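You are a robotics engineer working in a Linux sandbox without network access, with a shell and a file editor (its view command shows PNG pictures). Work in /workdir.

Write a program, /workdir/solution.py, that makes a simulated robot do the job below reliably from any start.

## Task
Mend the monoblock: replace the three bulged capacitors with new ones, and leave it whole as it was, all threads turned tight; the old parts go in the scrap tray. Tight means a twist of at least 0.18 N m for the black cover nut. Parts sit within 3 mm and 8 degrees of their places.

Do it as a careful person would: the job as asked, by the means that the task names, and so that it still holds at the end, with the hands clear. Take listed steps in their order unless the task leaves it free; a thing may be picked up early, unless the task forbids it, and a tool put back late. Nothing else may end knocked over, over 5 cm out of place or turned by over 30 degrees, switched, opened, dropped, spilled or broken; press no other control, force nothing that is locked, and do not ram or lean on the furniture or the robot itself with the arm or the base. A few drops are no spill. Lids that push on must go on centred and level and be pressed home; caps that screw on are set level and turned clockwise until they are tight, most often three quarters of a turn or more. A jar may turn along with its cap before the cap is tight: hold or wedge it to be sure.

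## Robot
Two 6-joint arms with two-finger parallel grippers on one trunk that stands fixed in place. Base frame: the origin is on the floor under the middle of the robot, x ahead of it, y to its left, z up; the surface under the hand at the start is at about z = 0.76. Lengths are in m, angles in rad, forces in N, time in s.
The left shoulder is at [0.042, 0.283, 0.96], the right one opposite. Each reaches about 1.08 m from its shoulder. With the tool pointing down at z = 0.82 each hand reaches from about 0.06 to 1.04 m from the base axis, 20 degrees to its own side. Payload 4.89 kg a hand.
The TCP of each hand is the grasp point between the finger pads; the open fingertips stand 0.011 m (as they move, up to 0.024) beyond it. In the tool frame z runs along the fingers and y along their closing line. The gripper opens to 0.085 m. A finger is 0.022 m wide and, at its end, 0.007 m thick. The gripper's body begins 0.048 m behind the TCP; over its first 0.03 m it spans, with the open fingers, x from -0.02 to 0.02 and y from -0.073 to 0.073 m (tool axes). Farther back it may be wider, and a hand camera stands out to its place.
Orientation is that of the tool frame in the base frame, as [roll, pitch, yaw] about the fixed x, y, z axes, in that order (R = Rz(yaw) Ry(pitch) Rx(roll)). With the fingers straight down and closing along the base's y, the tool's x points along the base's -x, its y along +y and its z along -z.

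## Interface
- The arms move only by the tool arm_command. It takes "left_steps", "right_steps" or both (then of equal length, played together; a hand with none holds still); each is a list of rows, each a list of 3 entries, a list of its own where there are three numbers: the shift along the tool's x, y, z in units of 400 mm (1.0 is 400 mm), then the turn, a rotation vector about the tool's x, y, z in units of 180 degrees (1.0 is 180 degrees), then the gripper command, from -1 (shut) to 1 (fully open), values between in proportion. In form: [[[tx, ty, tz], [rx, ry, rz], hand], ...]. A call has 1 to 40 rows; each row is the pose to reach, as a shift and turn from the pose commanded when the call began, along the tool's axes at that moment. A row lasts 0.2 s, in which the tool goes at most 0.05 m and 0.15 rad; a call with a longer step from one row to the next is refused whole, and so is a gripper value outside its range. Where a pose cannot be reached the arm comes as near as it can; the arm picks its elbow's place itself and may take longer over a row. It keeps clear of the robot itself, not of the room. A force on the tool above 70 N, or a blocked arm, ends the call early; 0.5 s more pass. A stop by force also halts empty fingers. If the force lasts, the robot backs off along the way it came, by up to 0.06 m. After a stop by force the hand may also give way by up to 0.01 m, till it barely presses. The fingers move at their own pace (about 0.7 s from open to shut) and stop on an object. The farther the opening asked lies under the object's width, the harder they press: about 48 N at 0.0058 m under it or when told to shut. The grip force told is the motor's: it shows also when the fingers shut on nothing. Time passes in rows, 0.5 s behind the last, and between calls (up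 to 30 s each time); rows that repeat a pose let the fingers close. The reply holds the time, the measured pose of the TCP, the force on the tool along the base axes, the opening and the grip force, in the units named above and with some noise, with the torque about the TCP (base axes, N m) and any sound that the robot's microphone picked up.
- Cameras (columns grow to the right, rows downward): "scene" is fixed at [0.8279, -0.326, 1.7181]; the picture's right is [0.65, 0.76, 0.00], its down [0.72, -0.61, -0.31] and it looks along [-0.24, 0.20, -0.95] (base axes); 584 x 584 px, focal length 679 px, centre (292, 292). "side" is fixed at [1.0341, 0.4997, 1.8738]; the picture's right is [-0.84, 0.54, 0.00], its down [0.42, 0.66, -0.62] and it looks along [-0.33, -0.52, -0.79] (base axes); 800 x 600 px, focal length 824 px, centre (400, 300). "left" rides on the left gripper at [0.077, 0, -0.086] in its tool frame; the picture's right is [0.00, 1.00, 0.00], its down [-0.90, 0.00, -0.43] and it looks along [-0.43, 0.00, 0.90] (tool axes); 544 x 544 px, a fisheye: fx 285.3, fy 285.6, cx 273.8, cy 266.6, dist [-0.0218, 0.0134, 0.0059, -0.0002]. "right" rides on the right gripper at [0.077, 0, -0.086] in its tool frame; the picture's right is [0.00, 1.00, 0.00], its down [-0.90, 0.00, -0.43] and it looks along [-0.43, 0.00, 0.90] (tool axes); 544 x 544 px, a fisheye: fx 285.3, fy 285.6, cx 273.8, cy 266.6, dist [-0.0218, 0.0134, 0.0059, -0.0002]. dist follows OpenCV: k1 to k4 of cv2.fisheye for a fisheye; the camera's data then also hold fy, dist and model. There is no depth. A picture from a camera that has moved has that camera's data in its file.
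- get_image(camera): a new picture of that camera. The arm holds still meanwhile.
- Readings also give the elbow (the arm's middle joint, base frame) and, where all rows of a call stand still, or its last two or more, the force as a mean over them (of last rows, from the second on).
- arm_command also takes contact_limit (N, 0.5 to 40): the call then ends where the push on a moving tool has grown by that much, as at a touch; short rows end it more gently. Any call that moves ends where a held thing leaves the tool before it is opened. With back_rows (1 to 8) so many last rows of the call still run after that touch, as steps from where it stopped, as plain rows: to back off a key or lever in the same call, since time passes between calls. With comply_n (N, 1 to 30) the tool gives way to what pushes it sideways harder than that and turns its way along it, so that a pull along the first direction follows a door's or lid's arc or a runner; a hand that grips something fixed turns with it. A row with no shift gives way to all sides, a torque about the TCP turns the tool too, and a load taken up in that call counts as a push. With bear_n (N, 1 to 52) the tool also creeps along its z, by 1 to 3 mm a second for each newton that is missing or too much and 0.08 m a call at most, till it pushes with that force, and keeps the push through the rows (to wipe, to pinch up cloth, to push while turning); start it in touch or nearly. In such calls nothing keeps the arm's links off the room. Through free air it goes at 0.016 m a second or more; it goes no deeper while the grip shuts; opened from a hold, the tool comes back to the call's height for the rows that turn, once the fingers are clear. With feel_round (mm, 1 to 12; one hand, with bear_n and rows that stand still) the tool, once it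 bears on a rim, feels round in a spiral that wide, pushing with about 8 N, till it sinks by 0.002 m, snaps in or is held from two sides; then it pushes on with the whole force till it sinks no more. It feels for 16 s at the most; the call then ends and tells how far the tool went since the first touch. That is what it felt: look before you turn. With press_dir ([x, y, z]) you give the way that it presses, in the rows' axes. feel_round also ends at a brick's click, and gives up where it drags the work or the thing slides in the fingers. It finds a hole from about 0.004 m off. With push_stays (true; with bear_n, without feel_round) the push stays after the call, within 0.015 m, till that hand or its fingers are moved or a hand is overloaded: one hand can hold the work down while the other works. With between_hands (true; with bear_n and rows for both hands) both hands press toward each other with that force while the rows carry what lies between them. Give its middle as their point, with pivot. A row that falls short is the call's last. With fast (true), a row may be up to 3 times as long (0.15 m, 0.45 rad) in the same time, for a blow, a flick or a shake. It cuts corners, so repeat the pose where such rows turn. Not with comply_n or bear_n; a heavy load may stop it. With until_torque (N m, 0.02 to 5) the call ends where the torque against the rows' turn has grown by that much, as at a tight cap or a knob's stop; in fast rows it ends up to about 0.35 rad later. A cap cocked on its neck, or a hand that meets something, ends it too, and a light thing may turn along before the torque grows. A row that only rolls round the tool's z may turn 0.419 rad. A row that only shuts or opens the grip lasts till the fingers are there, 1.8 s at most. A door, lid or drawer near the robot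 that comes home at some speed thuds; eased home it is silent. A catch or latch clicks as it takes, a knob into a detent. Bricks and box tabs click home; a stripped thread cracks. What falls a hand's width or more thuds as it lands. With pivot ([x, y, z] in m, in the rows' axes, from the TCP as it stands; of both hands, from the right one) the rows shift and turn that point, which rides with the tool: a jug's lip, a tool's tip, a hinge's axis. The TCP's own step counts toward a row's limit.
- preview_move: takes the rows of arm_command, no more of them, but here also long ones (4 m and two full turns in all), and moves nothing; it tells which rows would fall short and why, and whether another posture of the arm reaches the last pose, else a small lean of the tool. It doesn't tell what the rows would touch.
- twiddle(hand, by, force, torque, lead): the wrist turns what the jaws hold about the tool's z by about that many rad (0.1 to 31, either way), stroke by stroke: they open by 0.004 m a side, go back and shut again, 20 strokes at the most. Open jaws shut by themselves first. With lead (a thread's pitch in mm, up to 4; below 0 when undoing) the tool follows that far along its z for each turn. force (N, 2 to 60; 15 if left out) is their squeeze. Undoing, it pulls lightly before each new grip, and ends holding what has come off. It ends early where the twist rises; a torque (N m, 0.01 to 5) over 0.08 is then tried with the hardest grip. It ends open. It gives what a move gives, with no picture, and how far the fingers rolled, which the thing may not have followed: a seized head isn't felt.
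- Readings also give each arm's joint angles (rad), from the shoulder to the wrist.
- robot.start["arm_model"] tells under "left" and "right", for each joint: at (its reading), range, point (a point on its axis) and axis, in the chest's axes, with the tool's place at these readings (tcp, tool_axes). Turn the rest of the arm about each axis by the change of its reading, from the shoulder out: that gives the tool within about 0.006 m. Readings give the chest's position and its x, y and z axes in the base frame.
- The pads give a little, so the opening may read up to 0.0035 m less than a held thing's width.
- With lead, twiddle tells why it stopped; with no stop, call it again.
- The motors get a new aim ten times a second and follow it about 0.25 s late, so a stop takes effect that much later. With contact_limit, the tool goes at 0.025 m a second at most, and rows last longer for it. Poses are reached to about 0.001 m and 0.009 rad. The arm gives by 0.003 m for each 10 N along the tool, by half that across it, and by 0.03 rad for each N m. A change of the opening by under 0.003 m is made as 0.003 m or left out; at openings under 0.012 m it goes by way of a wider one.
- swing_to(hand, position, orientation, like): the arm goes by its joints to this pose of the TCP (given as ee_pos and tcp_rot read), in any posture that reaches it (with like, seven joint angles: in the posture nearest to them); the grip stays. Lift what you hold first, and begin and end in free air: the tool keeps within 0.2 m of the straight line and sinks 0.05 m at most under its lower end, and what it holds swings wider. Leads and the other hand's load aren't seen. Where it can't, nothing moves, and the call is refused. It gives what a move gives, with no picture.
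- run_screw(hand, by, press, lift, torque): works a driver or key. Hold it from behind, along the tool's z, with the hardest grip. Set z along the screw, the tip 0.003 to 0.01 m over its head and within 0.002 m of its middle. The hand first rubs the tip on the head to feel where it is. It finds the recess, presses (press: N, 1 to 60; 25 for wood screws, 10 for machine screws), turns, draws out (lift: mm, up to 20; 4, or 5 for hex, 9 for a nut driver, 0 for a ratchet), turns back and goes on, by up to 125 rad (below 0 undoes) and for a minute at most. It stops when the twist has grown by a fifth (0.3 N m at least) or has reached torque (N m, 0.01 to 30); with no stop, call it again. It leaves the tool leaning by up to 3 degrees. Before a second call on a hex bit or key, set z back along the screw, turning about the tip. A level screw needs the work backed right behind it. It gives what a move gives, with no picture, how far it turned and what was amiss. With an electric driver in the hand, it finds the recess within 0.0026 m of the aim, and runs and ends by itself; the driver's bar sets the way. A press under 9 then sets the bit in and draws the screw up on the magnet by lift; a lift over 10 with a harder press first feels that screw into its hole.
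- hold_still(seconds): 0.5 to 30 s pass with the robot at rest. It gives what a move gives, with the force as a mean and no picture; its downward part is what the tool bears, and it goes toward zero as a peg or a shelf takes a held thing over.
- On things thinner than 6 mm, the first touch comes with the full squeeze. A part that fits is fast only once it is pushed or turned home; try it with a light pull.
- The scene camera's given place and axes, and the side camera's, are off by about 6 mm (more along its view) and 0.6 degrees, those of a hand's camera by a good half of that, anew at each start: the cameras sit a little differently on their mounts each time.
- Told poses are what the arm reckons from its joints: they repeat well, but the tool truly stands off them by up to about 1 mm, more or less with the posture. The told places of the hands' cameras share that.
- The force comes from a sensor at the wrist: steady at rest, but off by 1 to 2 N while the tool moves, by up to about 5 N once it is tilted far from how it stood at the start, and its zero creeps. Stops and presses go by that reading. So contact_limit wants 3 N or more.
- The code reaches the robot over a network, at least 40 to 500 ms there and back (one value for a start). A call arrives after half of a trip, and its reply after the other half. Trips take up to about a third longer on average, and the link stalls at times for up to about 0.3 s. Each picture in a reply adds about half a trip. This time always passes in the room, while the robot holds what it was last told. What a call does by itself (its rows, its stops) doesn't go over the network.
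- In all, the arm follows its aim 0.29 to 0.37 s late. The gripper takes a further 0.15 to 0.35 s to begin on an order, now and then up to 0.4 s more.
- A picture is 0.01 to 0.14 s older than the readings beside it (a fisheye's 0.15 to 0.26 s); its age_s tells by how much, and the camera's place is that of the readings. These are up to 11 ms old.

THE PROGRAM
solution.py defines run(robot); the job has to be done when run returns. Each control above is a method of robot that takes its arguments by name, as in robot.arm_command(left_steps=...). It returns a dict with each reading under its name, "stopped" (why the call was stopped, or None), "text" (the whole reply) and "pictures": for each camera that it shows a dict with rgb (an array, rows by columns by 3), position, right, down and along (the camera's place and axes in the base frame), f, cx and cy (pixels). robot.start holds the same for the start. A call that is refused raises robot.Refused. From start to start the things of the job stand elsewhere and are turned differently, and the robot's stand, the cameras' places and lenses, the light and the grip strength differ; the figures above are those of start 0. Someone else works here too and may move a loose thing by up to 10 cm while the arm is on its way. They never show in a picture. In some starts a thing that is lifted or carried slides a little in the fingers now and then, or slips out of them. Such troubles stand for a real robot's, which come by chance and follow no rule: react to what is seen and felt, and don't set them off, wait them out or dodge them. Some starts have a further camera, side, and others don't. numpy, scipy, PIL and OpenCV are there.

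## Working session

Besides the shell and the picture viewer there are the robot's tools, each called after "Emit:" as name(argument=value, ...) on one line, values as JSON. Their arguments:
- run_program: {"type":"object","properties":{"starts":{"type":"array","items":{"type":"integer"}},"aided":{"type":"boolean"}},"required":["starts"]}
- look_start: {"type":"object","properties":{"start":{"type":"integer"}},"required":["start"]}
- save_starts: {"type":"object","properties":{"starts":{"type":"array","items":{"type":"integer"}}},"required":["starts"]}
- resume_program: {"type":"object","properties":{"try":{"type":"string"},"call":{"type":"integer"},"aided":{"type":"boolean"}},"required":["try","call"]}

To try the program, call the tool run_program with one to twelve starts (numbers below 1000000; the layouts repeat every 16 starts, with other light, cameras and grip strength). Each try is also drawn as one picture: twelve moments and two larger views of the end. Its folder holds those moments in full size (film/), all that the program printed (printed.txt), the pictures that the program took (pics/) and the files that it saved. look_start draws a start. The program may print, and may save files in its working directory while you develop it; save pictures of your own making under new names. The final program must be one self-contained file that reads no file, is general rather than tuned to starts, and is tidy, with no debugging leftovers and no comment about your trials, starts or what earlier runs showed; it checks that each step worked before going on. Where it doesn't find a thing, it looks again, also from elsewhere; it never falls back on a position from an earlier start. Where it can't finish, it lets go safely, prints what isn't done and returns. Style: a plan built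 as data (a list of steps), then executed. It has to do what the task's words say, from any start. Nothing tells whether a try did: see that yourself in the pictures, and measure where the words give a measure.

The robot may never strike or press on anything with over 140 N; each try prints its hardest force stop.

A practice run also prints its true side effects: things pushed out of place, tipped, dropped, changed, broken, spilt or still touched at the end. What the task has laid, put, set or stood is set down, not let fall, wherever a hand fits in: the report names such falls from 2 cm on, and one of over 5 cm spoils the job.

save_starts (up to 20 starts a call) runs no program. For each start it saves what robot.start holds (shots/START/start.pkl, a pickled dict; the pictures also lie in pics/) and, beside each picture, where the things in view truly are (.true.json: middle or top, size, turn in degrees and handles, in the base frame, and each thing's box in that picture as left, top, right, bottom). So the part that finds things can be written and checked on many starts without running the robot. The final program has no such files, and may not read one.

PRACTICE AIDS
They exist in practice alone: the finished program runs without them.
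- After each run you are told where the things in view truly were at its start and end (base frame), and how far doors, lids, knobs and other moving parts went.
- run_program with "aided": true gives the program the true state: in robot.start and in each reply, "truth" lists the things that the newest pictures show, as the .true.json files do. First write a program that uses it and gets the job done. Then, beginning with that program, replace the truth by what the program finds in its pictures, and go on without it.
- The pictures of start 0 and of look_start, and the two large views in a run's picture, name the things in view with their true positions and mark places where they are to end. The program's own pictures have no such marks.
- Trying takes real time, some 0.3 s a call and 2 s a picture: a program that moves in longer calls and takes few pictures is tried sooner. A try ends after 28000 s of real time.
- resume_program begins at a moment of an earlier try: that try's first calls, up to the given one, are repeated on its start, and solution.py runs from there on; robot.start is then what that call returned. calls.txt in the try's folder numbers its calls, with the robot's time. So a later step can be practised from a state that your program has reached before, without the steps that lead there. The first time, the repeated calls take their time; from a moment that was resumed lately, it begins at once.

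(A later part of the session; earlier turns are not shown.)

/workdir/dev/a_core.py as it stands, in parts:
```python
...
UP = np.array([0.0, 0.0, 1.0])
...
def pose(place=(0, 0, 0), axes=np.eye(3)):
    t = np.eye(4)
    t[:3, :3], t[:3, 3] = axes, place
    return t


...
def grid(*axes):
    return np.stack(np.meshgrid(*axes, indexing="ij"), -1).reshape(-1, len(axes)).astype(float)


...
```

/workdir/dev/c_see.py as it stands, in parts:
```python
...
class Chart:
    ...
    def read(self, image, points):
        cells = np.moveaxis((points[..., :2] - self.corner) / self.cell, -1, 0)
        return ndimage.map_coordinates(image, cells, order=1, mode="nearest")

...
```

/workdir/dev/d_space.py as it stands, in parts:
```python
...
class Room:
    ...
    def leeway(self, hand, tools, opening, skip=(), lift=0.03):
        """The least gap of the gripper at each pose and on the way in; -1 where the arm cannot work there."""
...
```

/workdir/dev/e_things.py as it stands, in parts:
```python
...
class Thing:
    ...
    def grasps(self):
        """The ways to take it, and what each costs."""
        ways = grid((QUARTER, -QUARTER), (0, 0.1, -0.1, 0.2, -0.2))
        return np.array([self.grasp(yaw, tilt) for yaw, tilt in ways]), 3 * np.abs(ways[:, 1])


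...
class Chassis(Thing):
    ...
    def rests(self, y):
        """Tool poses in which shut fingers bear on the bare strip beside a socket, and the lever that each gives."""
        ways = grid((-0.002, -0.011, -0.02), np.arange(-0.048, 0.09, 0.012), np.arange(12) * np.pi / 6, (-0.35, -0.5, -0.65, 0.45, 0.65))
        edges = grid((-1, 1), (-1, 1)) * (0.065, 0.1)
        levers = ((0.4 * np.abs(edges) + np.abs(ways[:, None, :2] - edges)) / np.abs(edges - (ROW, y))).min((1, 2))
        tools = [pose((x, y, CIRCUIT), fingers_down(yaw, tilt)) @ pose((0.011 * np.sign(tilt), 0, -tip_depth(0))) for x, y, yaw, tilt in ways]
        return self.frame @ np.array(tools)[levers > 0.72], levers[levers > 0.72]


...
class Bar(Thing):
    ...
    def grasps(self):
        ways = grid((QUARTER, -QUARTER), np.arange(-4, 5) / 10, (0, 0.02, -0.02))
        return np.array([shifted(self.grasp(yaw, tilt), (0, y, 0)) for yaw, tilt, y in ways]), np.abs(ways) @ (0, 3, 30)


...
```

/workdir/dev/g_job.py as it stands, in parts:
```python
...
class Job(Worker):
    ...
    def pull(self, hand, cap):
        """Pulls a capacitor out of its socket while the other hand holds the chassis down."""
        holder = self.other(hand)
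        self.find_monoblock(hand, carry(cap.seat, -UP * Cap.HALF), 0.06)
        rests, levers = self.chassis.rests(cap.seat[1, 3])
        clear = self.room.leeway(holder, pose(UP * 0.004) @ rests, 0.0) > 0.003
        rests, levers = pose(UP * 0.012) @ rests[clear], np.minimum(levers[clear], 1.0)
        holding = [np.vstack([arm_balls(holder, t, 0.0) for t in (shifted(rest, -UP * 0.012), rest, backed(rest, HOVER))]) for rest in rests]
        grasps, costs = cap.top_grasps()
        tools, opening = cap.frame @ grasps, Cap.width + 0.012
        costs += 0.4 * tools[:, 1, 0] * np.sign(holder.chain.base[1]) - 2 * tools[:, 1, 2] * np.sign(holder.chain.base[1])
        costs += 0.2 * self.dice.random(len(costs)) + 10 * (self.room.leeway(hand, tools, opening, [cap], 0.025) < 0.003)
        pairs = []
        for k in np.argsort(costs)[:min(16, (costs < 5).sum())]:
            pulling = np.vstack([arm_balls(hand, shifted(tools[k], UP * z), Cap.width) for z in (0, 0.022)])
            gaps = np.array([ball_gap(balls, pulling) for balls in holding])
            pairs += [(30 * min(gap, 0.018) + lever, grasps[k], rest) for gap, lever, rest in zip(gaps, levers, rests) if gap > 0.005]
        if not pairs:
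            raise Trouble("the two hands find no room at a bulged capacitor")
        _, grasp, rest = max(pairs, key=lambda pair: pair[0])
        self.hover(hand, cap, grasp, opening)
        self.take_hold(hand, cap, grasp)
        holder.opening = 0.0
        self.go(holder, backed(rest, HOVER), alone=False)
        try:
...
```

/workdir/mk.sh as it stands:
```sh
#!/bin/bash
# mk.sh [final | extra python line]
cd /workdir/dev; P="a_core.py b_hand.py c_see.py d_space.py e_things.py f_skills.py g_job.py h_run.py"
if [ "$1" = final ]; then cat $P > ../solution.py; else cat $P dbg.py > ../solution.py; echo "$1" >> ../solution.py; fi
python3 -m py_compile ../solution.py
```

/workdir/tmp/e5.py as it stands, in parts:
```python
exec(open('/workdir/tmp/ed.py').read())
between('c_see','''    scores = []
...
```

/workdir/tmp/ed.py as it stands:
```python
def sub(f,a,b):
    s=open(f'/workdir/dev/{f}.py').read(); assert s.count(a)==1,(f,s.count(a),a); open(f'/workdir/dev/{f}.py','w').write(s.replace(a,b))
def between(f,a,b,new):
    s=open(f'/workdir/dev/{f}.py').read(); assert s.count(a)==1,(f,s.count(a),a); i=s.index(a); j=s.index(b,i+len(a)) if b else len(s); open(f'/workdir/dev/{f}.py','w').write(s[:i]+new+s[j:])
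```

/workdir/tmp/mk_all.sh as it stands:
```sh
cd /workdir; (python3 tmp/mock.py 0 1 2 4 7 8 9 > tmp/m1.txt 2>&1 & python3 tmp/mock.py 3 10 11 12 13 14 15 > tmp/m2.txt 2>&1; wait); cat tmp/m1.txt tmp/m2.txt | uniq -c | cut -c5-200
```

```bash
cd /workdir && cat > tmp/e6.py <<'EOF'
exec(open('/workdir/tmp/ed.py').read())
sub('e_things',"ways = grid((-0.002, -0.011, -0.02), np.arange(-0.048, 0.09, 0.012), np.arange(12) * np.pi / 6, (-0.35, -0.5, -0.65, 0.45, 0.65))",
 "ways = grid((-0.002, -0.012, -0.017, -0.022), np.arange(-0.048, 0.09, 0.012), np.arange(12) * np.pi / 6,\n                    (-0.35, -0.5, -0.65, -0.8, 0.45, 0.65))")
sub('g_job',"""        clear = self.room.leeway(holder, pose(UP * 0.004) @ rests, 0.0) > 0.003
        rests, levers = pose(UP * 0.012) @ rests[clear], np.minimum(levers[clear], 1.0)
""","""        leeway = np.min([self.room.leeway(holder, pose(UP * z) @ rests, 0.0) for z in (0.006, 0.012)], 0)
        merits = np.minimum(levers, 1.0) + 60 * np.minimum(leeway, 0.0055) - 0.4 * rests[:, 2, 2]
        rests, merits = pose(UP * 0.012) @ rests[leeway > 0.003], merits[leeway > 0.003]
""")
sub('g_job',"""pairs += [(30 * min(gap, 0.018) + lever, grasps[k], rest) for gap, lever, rest in zip(gaps, levers, rests) if gap > 0.005]""",
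"""pairs += [(30 * min(gap, 0.018) + merit, grasps[k], rest) for gap, merit, rest in zip(gaps, merits, rests) if gap > 0.005]""")
EOF
python3 tmp/e6.py && ./mk.sh && time V=1 python3 tmp/mock.py 2 0 11 9 | grep -E "===|press|step|done"
```

```text
=== start 2 3
     press [0.812 0.082 0.818] [ 0.36 -0.62 -0.7 ]
     press [0.821 0.038 0.819] [ 0.61 -0.   -0.8 ]
     press [0.825 0.003 0.82 ] [ 0.42 -0.24 -0.88]
  done to 16 calls 350 t 772 cpu 14
=== start 0 3
     press [0.713 0.078 0.82 ] [ 0.3  -0.52 -0.8 ]
     press [0.73  0.038 0.82 ] [ 0.61 -0.   -0.8 ]
     press [0.724 0.002 0.821] [ 0.42 -0.24 -0.88]
  done to 16 calls 335 t 738 cpu 15
=== start 11 3
     press [ 0.862 -0.017  0.819] [ 0.36 -0.62 -0.7 ]
     press [ 0.868 -0.057  0.819] [ 0.62 -0.36 -0.7 ]
     press [ 0.875 -0.097  0.821] [ 0.42 -0.24 -0.88]
  done to 16 calls 351 t 780 cpu 10
=== start 9 3
     press [0.664 0.029 0.819] [ 0.3  -0.52 -0.8 ]
     press [ 0.681 -0.012  0.819] [ 0.61 -0.   -0.8 ]
     press [ 0.675 -0.047  0.82 ] [ 0.42 -0.24 -0.88]
  done to 16 calls 348 t 758 cpu 17
real	0m57.104s
user	0m56.515s
sys	0m0.708s
```

```bash
cd /workdir && time bash tmp/mk_all.sh && ./mk.sh "DROP=0.15; FLIPS=True"
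```

```text
  1 === start 0 3
  1   done to 16 calls 335 t 745 cpu 15
  1 === start 1 3
  1   done to 16 calls 335 t 735 cpu 15
  1 === start 2 3
  1   done to 16 calls 350 t 768 cpu 15
  1 === start 4 3
  1   done to 16 calls 348 t 752 cpu 16
  1 === start 7 3
  1   done to 16 calls 351 t 785 cpu 15
  1 === start 8 3
  1   done to 16 calls 361 t 789 cpu 18
  1 === start 9 3
  1   done to 16 calls 348 t 760 cpu 19
  1 === start 3 3
  1   done to 16 calls 335 t 729 cpu 14
  1 === start 10 3
  1   done to 16 calls 335 t 724 cpu 15
  1 === start 11 3
  1   done to 16 calls 351 t 780 cpu 11
  1 === start 12 3
  1   done to 16 calls 350 t 778 cpu 17
  1 === start 13 3
  1   done to 16 calls 339 t 760 cpu 17
  1 === start 14 3
  1   done to 16 calls 363 t 788 cpu 17
  1 === start 15 3
  1   done to 16 calls 362 t 799 cpu 18
real	1m53.307s
user	3m39.651s
sys	0m2.182s
```

Emit:
run_program(starts=[7,20,24,27,21,11,9,12], aided=true)

```text
start 7: the program ran to its end; ended at 555 s after 268 calls; force stops 0; side effects: none; picture: runs/022_start7/film.png
truly, at the start (base frame, m): finned cover middle [0.838, -0.01, 0.835], turned -90.0 degrees; new capacitor middle [0.723, -0.184, 0.785], turned 25.0 degrees; new capacitor middle [0.946, 0.009, 0.772], turned -159.0 degrees; new capacitor middle [0.781, -0.145, 0.785], turned -30.0 degrees; black cover nut middle [0.838, 0.073, 0.855], turned -90.0 degrees; black cover nut middle [0.838, -0.093, 0.855], turned -90.0 degrees; scrap tray top [0.769, -0.316, 0.776], turned -88.0 degrees; monoblock chassis middle [0.838, -0.007, 0.813], turned -90.0 degrees; teal job board middle [0.808, -0.03, 0.772], turned -90.0 degrees; scrap tray middle [0.769, -0.316, 0.784], turned -88.0 degrees
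truly, at the end (base frame, m): finned cover middle [0.838, -0.01, 0.835], turned -90.0 degrees; new capacitor middle [0.723, -0.184, 0.785], turned 25.0 degrees; new capacitor middle [0.946, 0.009, 0.772], turned -159.0 degrees; new capacitor middle [0.781, -0.145, 0.785], turned -30.0 degrees; black cover nut middle [0.73, 0.131, 0.784], turned -90.0 degrees; black cover nut middle [0.718, -0.089, 0.779], turned -134.0 degrees; scrap tray top [0.769, -0.316, 0.776], turned -88.0 degrees; monoblock chassis middle [0.838, -0.007, 0.813], turned -90.0 degrees; teal job board middle [0.808, -0.03, 0.772], turned -90.0 degrees; cross screwdriver middle [1.04, 0.19, 0.775], turned -6.0 degrees; flat screwdriver middle [1.05, 0.135, 0.775], turned 5.0 degrees; pliers middle [1.04, 0.042, 0.768], turned -10.0 degrees; insulating tape middle [0.99, -0.05, 0.769], turned -90.0 degrees; block battery middle [0.97, -0.152, 0.768], turned -80.0 degrees; steel parts dish middle [1.02, 0.37, 0.781], turned -90.0 degrees; scrap tray middle [0.769, -0.316, 0.784], turned -88.0 degrees
unscrew a cover nut: the cover nut slipped out of the fingers
Traceback (most recent call last):
  File "solution.py", line 2112, in carry_out
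    if FLIPS and STEP[0] == 5: flip_test(job)
                               ~~~~~~~~~^^^^^
  File "solution.py", line 2133, in flip_test
    way = job.choose([job.nearest(nut.middle())], nut, g[sel], c[sel]); job.pick(nut, *way); hand = way[0]
                                                                        ~~~~~~~~^^^^^^^^^^^
TypeError: Value after * must be an iterable, not NoneType

LEFT 13 t 554.3

start 20: the program ran to its end; ended at 632 s after 277 calls; force stops 0; side effects: none; picture: runs/022_start20/film.png
truly, at the start (base frame, m): finned cover middle [0.838, -0.01, 0.835], turned -90.0 degrees; new capacitor middle [0.732, -0.107, 0.784], turned 112.0 degrees; new capacitor middle [0.709, -0.171, 0.784], turned 89.0 degrees; new capacitor middle [0.899, -0.144, 0.784], turned 29.0 degrees; black cover nut middle [0.838, 0.073, 0.855], turned -90.0 degrees; black cover nut middle [0.838, -0.093, 0.855], turned -90.0 degrees; scrap tray top [0.823, -0.342, 0.776], turned -90.0 degrees; scrap tray middle [0.823, -0.342, 0.784], turned -90.0 degrees
truly, at the end (base frame, m): finned cover middle [0.838, -0.01, 0.835], turned -90.0 degrees; new capacitor middle [0.732, -0.106, 0.785], turned 115.0 degrees; new capacitor middle [0.709, -0.17, 0.785], turned 89.0 degrees; new capacitor middle [0.9, -0.144, 0.785], turned 29.0 degrees; black cover nut middle [0.729, 0.116, 0.784], turned -91.0 degrees; black cover nut middle [0.721, -0.028, 0.784], turned 89.0 degrees; scrap tray top [0.823, -0.342, 0.776], turned -90.0 degrees; monoblock chassis middle [0.838, -0.007, 0.813], turned -90.0 degrees; teal job board middle [0.808, -0.03, 0.772], turned -90.0 degrees; cross screwdriver middle [1.04, 0.19, 0.775], turned -6.0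 degrees; flat screwdriver middle [1.05, 0.135, 0.775], turned 5.0 degrees; pliers middle [1.04, 0.042, 0.768], turned -10.0 degrees; insulating tape middle [0.99, -0.05, 0.769], turned -90.0 degrees; block battery middle [0.97, -0.152, 0.768], turned -80.0 degrees; steel parts dish middle [1.02, 0.37, 0.781], turned -90.0 degrees; insulating tape middle [1.07, -0.06, 0.769], turned -90.0 degrees
unscrew a cover nut: the cover nut slipped out of the fingers
right: the cover nut is no longer where it was
right: the cover nut is no longer where it was
right: the cover nut is no longer where it was
right: the cover nut is no longer where it was
right: the cover nut is no longer where it was
right: the cover nut is no longer where it was
Traceback (most recent call last):
  File "solution.py", line 2112, in carry_out
    if FLIPS and STEP[0] == 5: flip_test(job)
                               ~~~~~~~~~^^^^^
  File "solution.py", line 2133, in flip_test
    way = job.choose([job.nearest(nut.middle())], nut, g[sel], c[sel]); job.pick(nut, *way); hand = way[0]
                                                                        ~~~~~~~~^^^^^^^^^^^
TypeError: Value after * must be an iterable, not NoneType

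LEFT 13 t 630.8

start 24: the program ran to its end; ended at 518 s after 249 calls; force stops 0; side effects: none; picture: runs/022_start24/film.png
truly, at the start (base frame, m): finned cover middle [0.788, -0.06, 0.835], turned -90.0 degrees; new capacitor middle [0.711, -0.192, 0.784], turned 91.0 degrees; new capacitor middle [0.896, -0.021, 0.772], turned -106.0 degrees; new capacitor middle [0.696, -0.273, 0.785], turned 13.0 degrees; black cover nut middle [0.788, 0.023, 0.855], turned -90.0 degrees; black cover nut middle [0.788, -0.143, 0.855], turned -90.0 degrees; scrap tray top [0.773, -0.392, 0.776], turned -90.0 degrees; scrap tray middle [0.773, -0.392, 0.784], turned -90.0 degrees
truly, at the end (base frame, m): finned cover middle [0.788, -0.06, 0.835], turned -90.0 degrees; new capacitor middle [0.711, -0.191, 0.785], turned 91.0 degrees; new capacitor middle [0.896, -0.021, 0.772], turned -106.0 degrees; new capacitor middle [0.696, -0.273, 0.785], turned 13.0 degrees; black cover nut middle [0.67, 0.082, 0.784], turned -90.0 degrees; black cover nut middle [0.668, -0.11, 0.779], turned 179.0 degrees; scrap tray top [0.773, -0.392, 0.776], turned -90.0 degrees; monoblock chassis middle [0.788, -0.056, 0.813], turned -90.0 degrees; teal job board middle [0.758, -0.08, 0.772], turned -90.0 degrees; cross screwdriver middle [0.99, 0.14, 0.775], turned -6.0 degrees; flat screwdriver middle [1.0, 0.085, 0.775], turned 5.0 degrees; pliers middle [0.99, -0.008, 0.768], turned -10.0 degrees; insulating tape middle [0.94, -0.1, 0.769], turned -90.0 degrees; block battery middle [0.92, -0.201, 0.768], turned -80.0 degrees; scrap tray middle [0.773, -0.392, 0.784], turned -90.0 degrees; steel parts dish middle [0.97, 0.32, 0.781], turned -90.0 degrees
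Traceback (most recent call last):
  File "solution.py", line 2112, in carry_out
    if FLIPS and STEP[0] == 5: flip_test(job)
                               ~~~~~~~~~^^^^^
  File "solution.py", line 2133, in flip_test
    way = job.choose([job.nearest(nut.middle())], nut, g[sel], c[sel]); job.pick(nut, *way); hand = way[0]
                                                                        ~~~~~~~~^^^^^^^^^^^
TypeError: Value after * must be an iterable, not NoneType

LEFT 13 t 517.9

start 27: the program ran to its end; ended at 685 s after 325 calls; force stops 0; side effects: none; picture: runs/022_start27/film.png
truly, at the start (base frame, m): finned cover middle [0.888, -0.11, 0.835], turned -90.0 degrees; new capacitor middle [0.986, -0.2, 0.778], turned -106.0 degrees; new capacitor middle [0.779, -0.14, 0.784], turned -10.0 degrees; new capacitor middle [0.787, -0.297, 0.784], turned 14.0 degrees; black cover nut middle [0.888, -0.027, 0.855], turned -90.0 degrees; black cover nut middle [0.888, -0.193, 0.855], turned -90.0 degrees; scrap tray top [0.873, -0.442, 0.776], turned -90.0 degrees; scrap tray middle [0.873, -0.442, 0.784], turned -90.0 degrees; teal job board middle [0.858, -0.13, 0.772], turned -90.0 degrees
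truly, at the end (base frame, m): finned cover middle [0.888, -0.11, 0.835], turned -90.0 degrees; new capacitor middle [0.986, -0.2, 0.778], turned -106.0 degrees; new capacitor middle [0.779, -0.14, 0.785], turned -10.0 degrees; new capacitor middle [0.787, -0.296, 0.785], turned 14.0 degrees; black cover nut middle [0.769, 0.038, 0.784], turned 0.0 degrees; black cover nut middle [0.78, -0.218, 0.784], turned -89.0 degrees; scrap tray top [0.873, -0.442, 0.776], turned -90.0 degrees; monoblock chassis middle [0.888, -0.106, 0.813], turned -90.0 degrees; teal job board middle [0.858, -0.13, 0.772], turned -90.0 degrees; cross screwdriver middle [1.09, 0.09, 0.775], turned -6.0 degrees; flat screwdriver middle [1.1, 0.035, 0.775], turned 5.0 degrees; pliers middle [1.09, -0.058, 0.768], turned -10.0 degrees; insulating tape middle [1.04, -0.15, 0.769], turned -90.0 degrees; steel parts dish middle [1.07, 0.27, 0.781], turned -90.0 degrees; block battery middle [1.02, -0.252, 0.768], turned -80.0 degrees; insulating tape middle [1.12, -0.16, 0.769], turned -90.0 degrees
right: the cover nut is no longer where it was
right: the cover nut is no longer where it was
right: the cover nut is no longer where it was
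right: the cover nut is no longer where it was
right: the cover nut is no longer where it was
right: the cover nut is no longer where it was
Traceback (most recent call last):
  File "solution.py", line 2112, in carry_out
    if FLIPS and STEP[0] == 5: flip_test(job)
                               ~~~~~~~~~^^^^^
  File "solution.py", line 2133, in flip_test
    way = job.choose([job.nearest(nut.middle())], nut, g[sel], c[sel]); job.pick(nut, *way); hand = way[0]
                                                                        ~~~~~~~~^^^^^^^^^^^
TypeError: Value after * must be an iterable, not NoneType

LEFT 13 t 684.6

start 21: the program ran to its end; ended at 441 s after 245 calls; force stops 0; side effects: none; picture: runs/022_start21/film.png
truly, at the start (base frame, m): finned cover middle [0.788, -0.06, 0.835], turned -90.0 degrees; new capacitor middle [0.765, -0.199, 0.784], turned 46.0 degrees; new capacitor middle [0.7, -0.312, 0.784], turned 103.0 degrees; new capacitor middle [0.844, -0.225, 0.784], turned 112.0 degrees; black cover nut middle [0.788, 0.023, 0.855], turned -90.0 degrees; black cover nut middle [0.788, -0.143, 0.855], turned -90.0 degrees; scrap tray top [0.773, -0.392, 0.776], turned -90.0 degrees; scrap tray middle [0.773, -0.392, 0.784], turned -90.0 degrees; teal job board middle [0.758, -0.08, 0.772], turned -90.0 degrees; monoblock chassis middle [0.788, -0.057, 0.813], turned -90.0 degrees
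truly, at the end (base frame, m): finned cover middle [0.788, -0.06, 0.835], turned -90.0 degrees; new capacitor middle [0.765, -0.199, 0.785], turned 47.0 degrees; new capacitor middle [0.7, -0.311, 0.785], turned 103.0 degrees; new capacitor middle [0.843, -0.224, 0.785], turned 112.0 degrees; black cover nut middle [0.671, 0.083, 0.784], turned -90.0 degrees; black cover nut middle [0.669, -0.18, 0.779], turned -106.0 degrees; scrap tray top [0.773, -0.392, 0.776], turned -90.0 degrees; monoblock chassis middle [0.788, -0.057, 0.813], turned -90.0 degrees; teal job board middle [0.758, -0.08, 0.772], turned -90.0 degrees; cross screwdriver middle [0.99, 0.14, 0.775], turned -6.0 degrees; flat screwdriver middle [1.0, 0.085, 0.775], turned 5.0 degrees; pliers middle [0.99, -0.008, 0.768], turned -10.0 degrees; insulating tape middle [0.94, -0.1, 0.769], turned -90.0 degrees; block battery middle [0.92, -0.201, 0.768], turned -80.0 degrees; scrap tray middle [0.773, -0.392, 0.784], turned -90.0 degrees; steel parts dish middle [0.97, 0.32, 0.781], turned -90.0 degrees
Traceback (most recent call last):
  File "solution.py", line 2112, in carry_out
    if FLIPS and STEP[0] == 5: flip_test(job)
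                               ~~~~~~~~~^^^^^
  File "solution.py", line 2133, in flip_test
    way = job.choose([job.nearest(nut.middle())], nut, g[sel], c[sel]); job.pick(nut, *way); hand = way[0]
                                                                        ~~~~~~~~^^^^^^^^^^^
TypeError: Value after * must be an iterable, not NoneType

LEFT 13 t 440.5

start 11: the program ran to its end; ended at 568 s after 298 calls; force stops 0; side effects: none; picture: runs/022_start11/film.png
truly, at the start (base frame, m): finned cover middle [0.888, -0.11, 0.835], turned -90.0 degrees; new capacitor middle [0.986, -0.2, 0.778], turned -106.0 degrees; new capacitor middle [0.779, -0.14, 0.784], turned -10.0 degrees; new capacitor middle [0.787, -0.297, 0.784], turned 14.0 degrees; black cover nut middle [0.888, -0.027, 0.855], turned -90.0 degrees; black cover nut middle [0.888, -0.193, 0.855], turned -90.0 degrees; scrap tray top [0.873, -0.442, 0.776], turned -90.0 degrees; scrap tray middle [0.873, -0.442, 0.784], turned -90.0 degrees; teal job board middle [0.858, -0.13, 0.772], turned -90.0 degrees
truly, at the end (base frame, m): finned cover middle [0.888, -0.11, 0.835], turned -90.0 degrees; new capacitor middle [0.986, -0.2, 0.778], turned -106.0 degrees; new capacitor middle [0.78, -0.14, 0.785], turned -10.0 degrees; new capacitor middle [0.787, -0.296, 0.785], turned 14.0 degrees; black cover nut middle [0.768, 0.038, 0.784], turned 0.0 degrees; black cover nut middle [0.769, -0.22, 0.779], turned -102.0 degrees; scrap tray top [0.873, -0.442, 0.776], turned -90.0 degrees; monoblock chassis middle [0.888, -0.106, 0.813], turned -90.0 degrees; teal job board middle [0.858, -0.13, 0.772], turned -90.0 degrees; cross screwdriver middle [1.09, 0.09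, 0.775], turned -6.0 degrees; flat screwdriver middle [1.1, 0.035, 0.775], turned 5.0 degrees; pliers middle [1.09, -0.058, 0.768], turned -10.0 degrees; insulating tape middle [1.04, -0.15, 0.769], turned -90.0 degrees; steel parts dish middle [1.07, 0.27, 0.781], turned -90.0 degrees; block battery middle [1.02, -0.252, 0.768], turned -80.0 degrees; insulating tape middle [1.12, -0.16, 0.769], turned -90.0 degrees
Traceback (most recent call last):
  File "solution.py", line 2112, in carry_out
    if FLIPS and STEP[0] == 5: flip_test(job)
                               ~~~~~~~~~^^^^^
  File "solution.py", line 2133, in flip_test
    way = job.choose([job.nearest(nut.middle())], nut, g[sel], c[sel]); job.pick(nut, *way); hand = way[0]
                                                                        ~~~~~~~~^^^^^^^^^^^
TypeError: Value after * must be an iterable, not NoneType

LEFT 13 t 567.7

start 9: the program ran to its end; ended at 1896 s after 1078 calls; force stops 0; side effects: none; picture: runs/022_start9/film.png
truly, at the start (base frame, m): finned cover middle [0.688, -0.06, 0.835], turned -90.0 degrees; new capacitor middle [0.767, -0.327, 0.785], turned 175.0 degrees; new capacitor middle [0.793, -0.14, 0.772], turned 122.0 degrees; new capacitor middle [0.678, -0.29, 0.784], turned -17.0 degrees; black cover nut middle [0.688, 0.023, 0.855], turned -90.0 degrees; black cover nut middle [0.688, -0.143, 0.855], turned -90.0 degrees; scrap tray top [0.647, -0.373, 0.776], turned -91.0 degrees; scrap tray middle [0.647, -0.373, 0.784], turned -91.0 degrees; monoblock chassis middle [0.688, -0.057, 0.813], turned -90.0 degrees; teal job board middle [0.658, -0.08, 0.772], turned -90.0 degrees; cross screwdriver middle [0.89, 0.14, 0.775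], turned -6.0 degrees; flat screwdriver middle [0.9, 0.085, 0.775], turned 5.0 degrees; sponge middle [0.85, -0.37, 0.776]; pliers middle [0.89, -0.008, 0.768], turned -10.0 degrees; insulating tape middle [0.84, -0.1, 0.769], turned -90.0 degrees; steel parts dish middle [0.87, 0.32, 0.781], turned -90.0 degrees
truly, at the end (base frame, m): finned cover middle [0.687, -0.06, 0.835], turned -90.0 degrees; new capacitor middle [0.709, -0.102, 0.805], turned -90.0 degrees; new capacitor middle [0.71, -0.018, 0.806], turned -90.0 degrees; new capacitor middle [0.709, -0.06, 0.805], turned -90.0 degrees; black cover nut middle [0.688, 0.023, 0.855], turned 81.0 degrees; black cover nut middle [0.687, -0.143, 0.855], turned 126.0 degrees; bulged capacitor middle [0.59, -0.357, 0.789], turned -180.0 degrees; bulged capacitor middle [0.683, -0.351, 0.789], turned -179.0 degrees; bulged capacitor middle [0.64, -0.354, 0.789], turned -180.0 degrees; scrap tray top [0.647, -0.372, 0.776], turned -91.0 degrees; scrap tray middle [0.647, -0.372, 0.784], turned -91.0 degrees; sponge middle [0.85, -0.37, 0.776]
fit a new capacitor: the new capacitor slipped out of the fingers
fit a new capacitor: the new capacitor slipped out of the fingers
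LEFT 0 t 1896.2

start 12: the program ran to its end; ended at 763 s after 410 calls; force stops 0; side effects: none; picture: runs/022_start12/film.png
truly, at the start (base frame, m): finned cover middle [0.788, -0.01, 0.835], turned -90.0 degrees; new capacitor middle [0.897, 0.028, 0.772], turned 77.0 degrees; new capacitor middle [0.661, -0.083, 0.784], turned 60.0 degrees; new capacitor middle [0.747, -0.159, 0.784], turned -63.0 degrees; black cover nut middle [0.788, 0.073, 0.855], turned -90.0 degrees; black cover nut middle [0.788, -0.093, 0.855], turned -90.0 degrees; scrap tray top [0.773, -0.342, 0.776], turned -90.0 degrees; steel parts dish middle [0.97, 0.37, 0.781], turned -90.0 degrees; monoblock chassis middle [0.788, -0.006, 0.813], turned -90.0 degrees; cross screwdriver middle [0.99, 0.19, 0.775], turned -6.0 degrees; scrap tray middle [0.773, -0.342, 0.784], turned -90.0 degrees; steel cup middle [0.94, 0.51, 0.785], turned -90.0 degrees; teal job board middle [0.758, -0.03, 0.772], turned -90.0 degrees; flat screwdriver middle [1.0, 0.135, 0.775], turned 5.0 degrees
truly, at the end (base frame, m): finned cover middle [0.788, -0.01, 0.835], turned -90.0 degrees; new capacitor middle [0.897, 0.028, 0.772], turned 77.0 degrees; new capacitor middle [0.662, -0.082, 0.785], turned 60.0 degrees; new capacitor middle [0.748, -0.16, 0.785], turned -63.0 degrees; black cover nut middle [0.668, 0.126, 0.784], turned 0.0 degrees; black cover nut middle [0.668, -0.36, 0.784], turned -90.0 degrees; scrap tray top [0.773, -0.342, 0.776], turned -90.0 degrees; monoblock chassis middle [0.788, -0.007, 0.813], turned -90.0 degrees; teal job board middle [0.758, -0.03, 0.772], turned -90.0 degrees; cross screwdriver middle [0.99, 0.19, 0.775], turned -6.0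 degrees; flat screwdriver middle [1.0, 0.135, 0.775], turned 5.0 degrees; pliers middle [0.99, 0.042, 0.768], turned -10.0 degrees; insulating tape middle [0.94, -0.05, 0.769], turned -90.0 degrees; block battery middle [0.92, -0.151, 0.768], turned -80.0 degrees; steel parts dish middle [0.97, 0.37, 0.781], turned -90.0 degrees; scrap tray middle [0.773, -0.342, 0.784], turned -90.0 degrees
right: there is no clear way for the arm
let go: there is no clear way for the arm
let go: there is no clear way for the arm
let go: there is no clear way for the arm
right: there is no clear way for the arm
let go: there is no clear way for the arm
let go: there is no clear way for the arm
let go: there is no clear way for the arm
right: there is no clear way for the arm
let go: there is no clear way for the arm
let go: there is no clear way for the arm
let go: there is no clear way for the arm
right: there is no clear way for the arm
let go: there is no clear way for the arm
let go: there is no clear way for the arm
let go: there is no clear way for the arm
right: there is no clear way for the arm
let go: there is no clear way for the arm
let go: there is no clear way for the arm
let go: there is no clear way for the arm
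right: there is no clear way for the arm
let go: there is no clear way for the arm
let go: there is no clear way for the arm
let go: there is no clear way for the arm
Traceback (most recent call last):
  File "solution.py", line 2112, in carry_out
    if FLIPS and STEP[0] == 5: flip_test(job)
                               ~~~~~~~~~^^^^^
  File "solution.py", line 2133, in flip_test
    way = job.choose([job.nearest(nut.middle())], nut, g[sel], c[sel]); job.pick(nut, *way); hand = way[0]
                                                                        ~~~~~~~~^^^^^^^^^^^
TypeError: Value after * must be an iterable, not NoneType

LEFT 13 t 762.9
```

```bash
cd /workdir && for s in 7 20 24 27 21 11 9 12; do echo "--- $s"; grep -E '^==|^!!' runs/022_start$s/log.txt | sed -n '5,14p' | cut -c1-150; done
```

```text
--- 7
== step 3 unscrew a cover nut call 101 wall 438
!! DROPPED cover nut <0.7172 0.1193 0.7767 y-90.0 z[-0.  0.  1.]>
== step 4 lift off the cover call 174 wall 712
!! FLIPPED 0 0 True cover nut<0.7173 -0.0802 0.7842 y0.0 z[-0. -1.  0.]>
!! RIGHTED True cover nut<0.7181 -0.0890 0.7717 y0.0 z[-0. -0.  1.]>
!! FLIPPED 1 0 True cover nut<0.7367 0.1304 0.7842 y90.0 z[-1.  0.  0.]>
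!! LEFT 13 t 554.3
--- 20
!! DROPPED cover nut <0.7183 0.1193 0.7930 y-90.3 z[-0.    0.01  1.  ]>
!! unscrew a cover nut: the cover nut slipped out of the fingers
== step 4 lift off the cover call 155 wall 662
!! FLIPPED 0 0 True cover nut<0.7279 -0.0305 0.7843 y-90.0 z[-1.  0.  0.]>
!! right: the cover nut is no longer where it was
!! right: the cover nut is no longer where it was
!! right: the cover nut is no longer where it was
!! right: the cover nut is no longer where it was
!! right: the cover nut is no longer where it was
!! right: the cover nut is no longer where it was
--- 24
== step 4 lift off the cover call 150 wall 623
!! FLIPPED 0 0 True cover nut<0.6770 -0.1202 0.7848 y-90.0 z[-1.  0.  0.]>
!! RIGHTED True cover nut<0.6677 -0.1093 0.7723 y0.0 z[0. 0. 1.]>
!! FLIPPED 1 0 True cover nut<0.6770 0.0798 0.7848 y90.0 z[-1.  0.  0.]>
!! LEFT 13 t 517.9
--- 27
== step 4 lift off the cover call 210 wall 871
!! FLIPPED 0 0 True cover nut<0.7873 -0.2301 0.7842 y-90.0 z[-1.  0.  0.]>
!! right: the cover nut is no longer where it was
!! right: the cover nut is no longer where it was
!! right: the cover nut is no longer where it was
!! right: the cover nut is no longer where it was
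!! right: the cover nut is no longer where it was
!! right: the cover nut is no longer where it was
!! RIGHTED False cover nut<0.7878 -0.2183 0.7840 y-4.1 z[-1.   -0.02 -0.01]>
!! FLIPPED 1 0 True cover nut<0.7679 0.0305 0.7842 y180.0 z[0. 1. 0.]>
--- 21
== step 4 lift off the cover call 154 wall 583
!! FLIPPED 0 0 True cover nut<0.6687 -0.1506 0.7846 y180.0 z[-0. -1.  0.]>
!! RIGHTED True cover nut<0.6694 -0.1802 0.7722 y-0.1 z[-0.  0.  1.]>
!! FLIPPED 1 0 True cover nut<0.6781 0.0800 0.7846 y90.0 z[-1.  0.  0.]>
!! LEFT 13 t 440.5
--- 11
== step 4 lift off the cover call 204 wall 854
!! FLIPPED 0 0 True cover nut<0.7682 -0.2004 0.7845 y180.0 z[-0. -1.  0.]>
!! RIGHTED True cover nut<0.7692 -0.2196 0.7719 y0.0 z[0. 0. 1.]>
!! FLIPPED 1 0 True cover nut<0.7682 0.0308 0.7845 y180.0 z[0. 1. 0.]>
!! LEFT 13 t 567.7
--- 9
== step 4 lift off the cover call 153 wall 593
!! FLIPPED 0 0 True cover nut<0.5681 -0.1599 0.7840 y180.0 z[-0. -1.  0.]>
!! RIGHTED True cover nut<0.5691 -0.1792 0.7715 y0.0 z[0. 0. 1.]>
!! FLIPPED 1 0 True cover nut<0.5587 0.1207 0.7840 y-90.0 z[1. 0. 0.]>
!! FLIPPED 1 1 True cover nut<0.5681 0.1207 0.7860 y180.0 z[ 0.  0. -1.]>
!! RIGHTED True cover nut<0.5682 0.2609 0.7718 y0.0 z[-0.  0.  1.]>
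== step 5 lift off the hold-down bar call 364 wall 1025
== step 6 pull a bulged capacitor and scrap it call 391 wall 1065
== step 7 pull a bulged capacitor and scrap it call 436 wall 1183
== step 8 pull a bulged capacitor and scrap it call 480 wall 1300
--- 12
== step 4 lift off the cover call 154 wall 568
!! FLIPPED 0 0 True cover nut<0.6584 -0.2405 0.7845 y-90.0 z[1. 0. 0.]>
!! right: there is no clear way for the arm
!! let go: there is no clear way for the arm
!! let go: there is no clear way for the arm
!! let go: there is no clear way for the arm
!! right: there is no clear way for the arm
!! let go: there is no clear way for the arm
!! let go: there is no clear way for the arm
!! let go: there is no clear way for the arm
```

```bash
cd /workdir && n=$(grep -n 'FLIPPED 0 0' runs/022_start12/log.txt | head -1 | cut -d: -f1); sed -n "$((n-3)),$((n+62))p" runs/022_start12/log.txt | cut -c1-190
```

```text
   [179] 326.0 R n1 0.6849 -0.2412 0.7970 y-0.002 F -0.3 -0.7 -1.6 Tz -0.02 w 0.0356 0.0  
   [180] 327.2 R n3 0.7181 -0.2412 0.8192 y-0.004 F -1.4 -0.9 -3.1 Tz -0.09 w 0.0356 0.0  
   set_down right arr4596 arr4596 -> True 
!! FLIPPED 0 0 True cover nut<0.6584 -0.2405 0.7845 y-90.0 z[1. 0. 0.]>
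   [181] 331.6 R n18 0.6587 -0.2405 0.9083 y-1.711 F -0.4 -0.3 -0.4 Tz -0.01 w 0.0852 0.1  
   [182] pic right
   [183] 333.6 R n6 0.6589 -0.2404 0.9084 y0.290 F -0.2 -0.1 0.1 Tz -0.01 w 0.0852 0.1  
   [184] pic right
   [185] 335.6 R n6 0.6586 -0.2408 0.9083 y2.290 F 0.0 0.1 -0.2 Tz 0.0 w 0.0852 0.0  
   [186] pic right
   [187] 340.2 R n3 0.6712 -0.2403 0.8455 y2.288 F -1.1 0.0 0.3 Tz 0.01 w 0.0852 0.0  
   [188] pic right
   [189] 342.2 R n6 0.6711 -0.2403 0.8455 y0.288 F -0.7 0.1 0.3 Tz 0.01 w 0.0852 0.0  
   [190] pic right
   [191] 344.2 R n6 0.6711 -0.2402 0.8453 y-1.713 F 0.1 0.4 -0.5 Tz -0.02 w 0.0852 0.0  
   [192] pic right
   locate right cover nut<0.6565 -0.2398 0.7855 y178.3 z[ 1.   -0.03 -0.03]> ->  
   choose cover nut<0.6565 -0.2398 0.7855 y178.3 z[ 1.   -0.03 -0.03]> arr264 arr264 -> (left <-0.0139 -0.0000 -0.0118 y-0.0 z[0.71 0.   0.71]> 0.0370) cpu 0.1
   [193] 350.6 R n14 0.5002 -0.4506 1.0502 y-0.002 F -0.5 0.1 -0.2 Tz 0.0 w 0.0852 0.2  
   [194] 354.9 L n18 0.6185 -0.2390 0.8297 y-0.028 F 0.3 1.4 -1.7 Tz -0.15 w 0.0356 0.2  
   [195] pic left
   sight cover nut<0.6565 -0.2398 0.7855 y178.3 z[ 1.   -0.03 -0.03]> -> <0.6557 -0.2398 0.7855 y178.4 z[ 1.   -0.03 -0.03]> m0.61
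   [196] 356.2 L n2 0.6174 -0.2385 0.8287 y-0.028 F 0.1 1.5 -1.4 Tz -0.18 w 0.0356 0.0  
   [197] 357.6 L n2 0.6305 -0.2389 0.8157 y-0.028 F -0.2 1.1 -0.9 Tz -0.13 w 0.0356 0.1 {'contact_limit': 5} 
   [198] 358.7 L n2 0.6303 -0.2389 0.8159 y-0.028 F -0.3 1.5 -0.8 Tz -0.17 w 0.0356 0.1  
   [199] 361.0 L n8 0.6446 -0.2394 0.7996 y-0.028 F -0.4 1.2 -0.9 Tz -0.13 w 0.0356 0.1 {'contact_limit': 4.0} 
   [200] 362.4 L n1 0.6446 -0.2393 0.7996 y-0.028 F -0.3 1.2 -0.8 Tz -0.12 w 0.0232 21.6  
   [201] 364.1 L n5 0.6449 -0.2392 0.8186 y-0.029 F -0.1 1.4 -1.5 Tz -0.17 w 0.0232 21.4 {'contact_limit': 15} 
   [202] 365.6 L n2 0.6454 -0.2798 0.8188 y0.002 F 0.1 1.5 -1.5 Tz -0.18 w 0.0232 22.1  
   [203] pic left
   hold cover nut match 0.62 shift [ 0.62 -0.    0.36] turn [-0.    0.38 -0.  ]
   [204] 366.6 L n1 0.6461 -0.2808 0.8185 y0.000 F 0.1 1.3 -1.4 Tz -0.16 w 0.0232 21.8  
   [205] 367.8 L n3 0.6463 -0.2806 0.8045 y0.000 F -0.2 1.1 -0.9 Tz -0.13 w 0.0232 21.4 {'contact_limit': 5} 
   [206] 368.9 L n2 0.6462 -0.2806 0.8035 y0.000 F -0.3 1.5 -1.5 Tz -0.15 w 0.0232 21.2  
   [207] 370.0 L n2 0.6453 -0.2803 0.8035 y0.000 F 0.1 1.6 -1.1 Tz -0.18 w 0.0232 21.6  
   [208] 371.1 L n2 0.6463 -0.2807 0.8045 y0.000 F 0.5 1.7 -1.4 Tz -0.2 w 0.0232 20.9  
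   [209] 373.1 L n9 0.6464 -0.2804 0.7988 y0.000 F 0.1 1.5 -0.4 Tz -0.18 w 0.0232 21.7 {'contact_limit': 3.0} ["stopped in row 7 (left hand): the force on the tool changed by as much as was 
   lower left <0.6584 -0.2805 0.7845 y-90.1 z[ 1. -0.  0.]> 0.0000 -> -0.0001 
   [210] 373.9 L n1 0.6464 -0.2804 0.7989 y0.000 F 0.2 1.6 -0.9 Tz -0.18 w 0.0232 21.6  
   [211] 375.2 L n1 0.6465 -0.2804 0.7988 y0.000 F 0.0 1.5 -1.3 Tz -0.17 w 0.0352 0.0  
   [212] 376.5 L n3 0.6178 -0.2808 0.8271 y0.000 F 0.2 1.9 -1.2 Tz -0.22 w 0.0352 0.0  
   set_down left arr5224 arr5224 -> True 
   [213] pic left
   sight cover nut<0.6584 -0.2805 0.7845 y-90.1 z[ 1. -0.  0.]> -> <0.6596 -0.2815 0.7845 y179.8 z[ 1. -0. -0.]> m0.74
   [214] 381.1 L n19 0.4980 0.4500 1.0488 y0.002 F -0.5 -0.1 0.1 Tz 0.0 w 0.0352 0.0  
   [215] 384.9 R n15 0.6727 -0.2805 0.8442 y-1.779 F -1.0 -0.4 -0.2 Tz 0.01 w 0.0852 0.1  
   [216] pic right
   [217] 386.9 R n6 0.6727 -0.2806 0.8444 y0.222 F -0.7 0.1 -0.8 Tz 0.0 w 0.0852 0.1  
   [218] pic right
   [219] 388.9 R n6 0.6726 -0.2808 0.8446 y2.221 F -1.0 0.5 -0.6 Tz -0.01 w 0.0852 0.0  
   [220] pic right
   locate right cover nut<0.6592 -0.2810 0.7852 y177.2 z[ 1.   -0.02 -0.01]> ->  
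   choose cover nut<0.6592 -0.2810 0.7852 y177.2 z[ 1.   -0.02 -0.01]> arr264 arr264 -> (left <-0.0139 -0.0000 -0.0118 y180.0 z[0.71 0.   0.71]> 0.0370) cpu 0.0
   [221] 395.8 R n18 0.4999 -0.4506 1.0501 y-0.002 F -0.9 0.5 -0.3 Tz -0.02 w 0.0852 0.0  
   [222] 401.9 L n27 0.6213 -0.2802 0.8291 y3.118 F 0.0 1.6 -1.0 Tz -0.19 w 0.0352 0.1  
   [223] pic left
   sight cover nut<0.6592 -0.2810 0.7852 y177.2 z[ 1.   -0.02 -0.01]> -> <0.6594 -0.2812 0.7852 y177.6 z[ 1.   -0.01 -0.01]> m0.84
   [224] 403.1 L n2 0.6203 -0.2803 0.8283 y3.119 F 0.3 1.2 -1.3 Tz -0.13 w 0.0352 0.0  
   [225] 404.5 L n2 0.6327 -0.2808 0.8153 y3.119 F 0.2 1.3 -1.2 Tz -0.15 w 0.0352 0.0 {'contact_limit': 5} 
   [226] 405.6 L n2 0.6325 -0.2808 0.8152 y3.119 F 0.1 1.7 -1.2 Tz -0.19 w 0.0352 0.2  
   [227] 407.8 L n8 0.6473 -0.2805 0.7991 y3.119 F 0.2 1.2 -1.3 Tz -0.14 w 0.0352 0.0 {'contact_limit': 4.0} 
   [228] 409.1 L n1 0.6473 -0.2805 0.7992 y3.119 F 0.0 1.5 -1.6 Tz -0.18 w 0.0232 21.7  
   [229] 410.8 L n5 0.6475 -0.2804 0.8181 y3.119 F 0.3 1.6 -2.1 Tz -0.2 w 0.0232 21.7 {'contact_limit': 15} 
   [230] 412.4 L n3 0.6461 -0.3605 0.8187 y3.137 F -0.1 1.6 -1.4 Tz -0.2 w 0.0232 21.5  
   [231] pic left
   hold cover nut match 0.73 shift [-0.32 -0.01 -0.24] turn [ 0.   -1.06 -0.  ]
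```

```bash
cd /workdir && n=$(grep -n 'FLIPPED 0 0' runs/022_start20/log.txt | head -1 | cut -d: -f1); sed -n "$((n)),$((n+42))p" runs/022_start20/log.txt | cut -c1-170; cat tmp/env.py
```

```text
!! FLIPPED 0 0 True cover nut<0.7279 -0.0305 0.7843 y-90.0 z[-1.  0.  0.]>
   [183] 408.8 R n11 0.7278 -0.0300 0.9082 y2.528 F -0.3 -0.9 -0.4 Tz -0.01 w 0.0851 0.0  
   [184] pic right
   [185] 411.6 R n6 0.7278 -0.0300 0.9084 y0.527 F -0.3 -1.2 -0.7 Tz -0.02 w 0.0851 0.2  
   [186] pic right
   [187] 414.4 R n6 0.7278 -0.0298 0.9085 y-1.475 F 0.1 -0.5 -0.2 Tz 0.0 w 0.0851 0.1  
   [188] pic right
   [189] 419.1 R n2 0.7141 -0.0275 0.8757 y-1.465 F 0.1 -0.5 0.0 Tz 0.0 w 0.0851 0.1  
   [190] pic right
   [191] 422.0 R n6 0.7146 -0.0272 0.8755 y0.542 F -0.8 -1.0 0.0 Tz 0.02 w 0.0851 0.0  
   [192] pic right
   [193] 424.9 R n6 0.7146 -0.0272 0.8754 y2.540 F -0.3 -1.0 -0.1 Tz 0.0 w 0.0851 0.1  
   [194] pic right
   locate right cover nut<0.7285 -0.0275 0.7843 y89.2 z[-1.  0. -0.]> ->  
   choose cover nut<0.7285 -0.0275 0.7843 y89.2 z[-1.  0. -0.]> arr264 arr264 -> (left <-0.0134 0.0000 0.0271 y-0.0 z[ 0.56 -0.   -0.83]> 0.0370) cpu 0.0
   [195] 433.4 R n20 0.4995 -0.4496 1.0498 y-0.002 F 0.2 -0.7 0.0 Tz 0.0 w 0.0851 0.0  
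   [196] 437.2 L n14 0.6683 -0.0309 0.8183 y-0.143 F -2.8 -0.6 -0.4 Tz 0.0 w 0.0373 0.0  
   [197] pic left
   sight cover nut<0.7285 -0.0275 0.7843 y89.2 z[-1.  0. -0.]> -> None m0.84
!! right: the cover nut is no longer where it was
   [198] 441.7 L n14 0.5001 0.4486 1.0506 y0.002 F -0.1 -1.1 -0.7 Tz -0.02 w 0.0373 0.0  
   [199] 445.3 R n13 0.7140 -0.0266 0.8759 y-1.461 F -0.7 -1.0 0.3 Tz 0.01 w 0.0851 0.1  
   [200] pic right
   [201] 448.1 R n6 0.7141 -0.0270 0.8762 y0.541 F -0.7 -0.8 -0.4 Tz 0.01 w 0.0851 0.1  
   [202] pic right
   [203] 451.0 R n6 0.7141 -0.0270 0.8760 y2.540 F 0.1 -1.0 0.5 Tz -0.02 w 0.0851 0.1  
   [204] pic right
   locate right cover nut<0.7285 -0.0276 0.7842 y-1.0 z[-1.  0. -0.]> ->  
   choose cover nut<0.7285 -0.0276 0.7842 y-1.0 z[-1.  0. -0.]> arr264 arr264 -> (left <-0.0134 0.0000 0.0271 y-0.0 z[ 0.56 -0.   -0.83]> 0.0370) cpu 0.0
   [205] 459.5 R n20 0.4994 -0.4497 1.0501 y0.002 F -0.7 -0.8 0.0 Tz 0.0 w 0.0851 0.1  
   [206] 463.3 L n14 0.6674 -0.0274 0.8178 y-0.015 F -3.0 -0.8 -0.4 Tz 0.07 w 0.0373 0.1  
   [207] pic left
   sight cover nut<0.7285 -0.0276 0.7842 y-1.0 z[-1.  0. -0.]> -> None m0.80
!! right: the cover nut is no longer where it was
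   [208] 467.8 L n14 0.5002 0.4490 1.0530 y0.004 F 0.1 -1.3 -0.8 Tz -0.02 w 0.0373 0.1  
   [209] 471.4 R n13 0.7142 -0.0271 0.8761 y-1.463 F 0.0 -0.8 0.1 Tz 0.01 w 0.0851 0.0  
   [210] pic right
   [211] 474.2 R n6 0.7145 -0.0270 0.8759 y0.543 F 0.3 -0.9 -0.2 Tz -0.02 w 0.0851 0.2  
   [212] pic right
   [213] 477.1 R n6 0.7146 -0.0270 0.8758 y2.542 F -0.1 -0.8 -0.4 Tz -0.02 w 0.0851 0.1  
   [214] pic right
   locate right cover nut<0.7284 -0.0277 0.7844 y-0.9 z[-1.   -0.   -0.01]> ->  
   choose cover nut<0.7284 -0.0277 0.7844 y-0.9 z[-1.   -0.   -0.01]> arr264 arr264 -> (left <-0.0134 0.0000 0.0271 y-0.0 z[ 0.56 -0.   -0.83]> 0.0370) cpu 0.0
import pickle,glob,sys,time,json,os
for f in os.environ.get('PARTS','a_core b_hand c_see d_space e_things f_skills g_job h_run').split():
    if os.path.exists(f'/workdir/dev/{f}.py'): exec(compile(open(f'/workdir/dev/{f}.py').read(),f'dev/{f}.py','exec'))
np.set_printoptions(precision=4,suppress=True,linewidth=170)
def ld(run,n,mount=None):
    r=pickle.load(open(f'/workdir/runs/{run}/v{n:04d}.pkl','rb')); cam=list(r['pictures'])[0]; p=r['pictures'][cam]
    if 'jpg' in r: p['rgb']=cv2.imdecode(r['jpg'],1)
    v=View(p,r.get('mount',{}).get(cam,np.eye(4)) if mount is None else mount); v.read=r['read']; v.truth=r.get('truth'); v.cam=cam; v.frames=r.get('frames'); v.hold=r.get('hold',{}).get(cam)
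    if 'jpg' in r and cam in('left','right'): v.tool=tool(v,cam); v.hide(v.tool,tool_balls(v.read[cam+'_grip_width']))
    return v
def nums(run): return [int(f[-8:-4]) for f in sorted(glob.glob(f'/workdir/runs/{run}/v*.pkl'))]
def tool(v,s): return pose(v.read[s+'_ee_pos'],Rotation.from_euler('xyz',v.read[s+'_tcp_rot']).as_matrix())
def tile(ims,cols):
    h=max(i.shape[0] for i in ims); w=max(i.shape[1] for i in ims)
    ims=[cv2.copyMakeBorder(i,0,h-i.shape[0],0,w-i.shape[1],0) for i in ims]
    while len(ims)%cols: ims.append(np.zeros_like(ims[0]))
    return np.vstack([np.hstack(ims[i:i+cols]) for i in range(0,len(ims),cols)])
def save(ims,cols,name='tmp/a.jpg'): cv2.imwrite('/workdir/'+name,np.clip(tile(ims,cols),0,255).astype(np.uint8)[:,:,::-1])
def survey(s):
    M=pickle.load(open('/workdir/tmp/mounts.pkl','rb')); run=f'013_start{s}'
    vs=[ld(run,n) for n in nums(run)]
    for v in vs: v.frame=v.told@M[s,v.cam]; v.hide(tool(v,v.cam),tool_balls(0.085))
    T={}
    for v in vs:
        for t in v.truth: T[t['name'],tuple(t.get('centre',t.get('top')))]=t
    return vs,list(T.values())
ALL=(1,2,4,7,8,9,10,11,12,13,14,15)
def draw(v,parts,frame,half=60,scale=4,at=None):
    c=v.pixels(frame[:3,3] if at is None else at); im=cv2.resize(cv2.getRectSubPix(v.rgb,(2*half,2*half),tuple(c.astype(float))),None,fx=scale,fy=scale,interpolation=cv2.INTER_CUBIC)
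    for p in parts:
        for u in v.pixels(carry(frame,p.contour(carry(inverse(frame),v.eye))[0])):
            q=((u-c+half)*scale-0.5); cv2.circle(im,(int(round(q[0])),int(round(q[1]))),1,(255,255,0),-1)
    return im
def state(run,k):
    import io
    class U(pickle.Unpickler):
        def persistent_load(self,i): return LINK if i=='link' else globals()[i]
    n,job=U(open(f'/workdir/runs/{run}/state{k:02d}.pkl','rb')).load()
    for v in job.views: v.rgb=cv2.imdecode(v.rgb,1).astype(np.float32)
    return job
class LINK: last={}
def mapim(room,views):
    ch=room.chart; pl=ch.plane(room.bench)
    st=np.array([np.where(v.sample(v.usable,pl)[...,None]>0,v.sample(v.rgb,pl),np.nan) for v in views]); im=np.nan_to_num(np.nanmedian(st,0)).astype(np.uint8)
    im=cv2.resize(im,None,fx=2.5,fy=2.5)
    for (z,d),c in zip([(z,d) for z,_,d in room.bare]+room.clutter,[(0,255,255),(0,255,0),(255,255,255),(255,0,0),(255,0,255),(0,0,255)]):
        cs=cv2.findContours((cv2.resize(d,None,fx=2.5,fy=2.5)>0).astype(np.uint8),cv2.RETR_LIST,cv2.CHAIN_APPROX_NONE)[0]; cv2.drawContours(im,cs,-1,c,1)
    return im[::-1,::-1]
```

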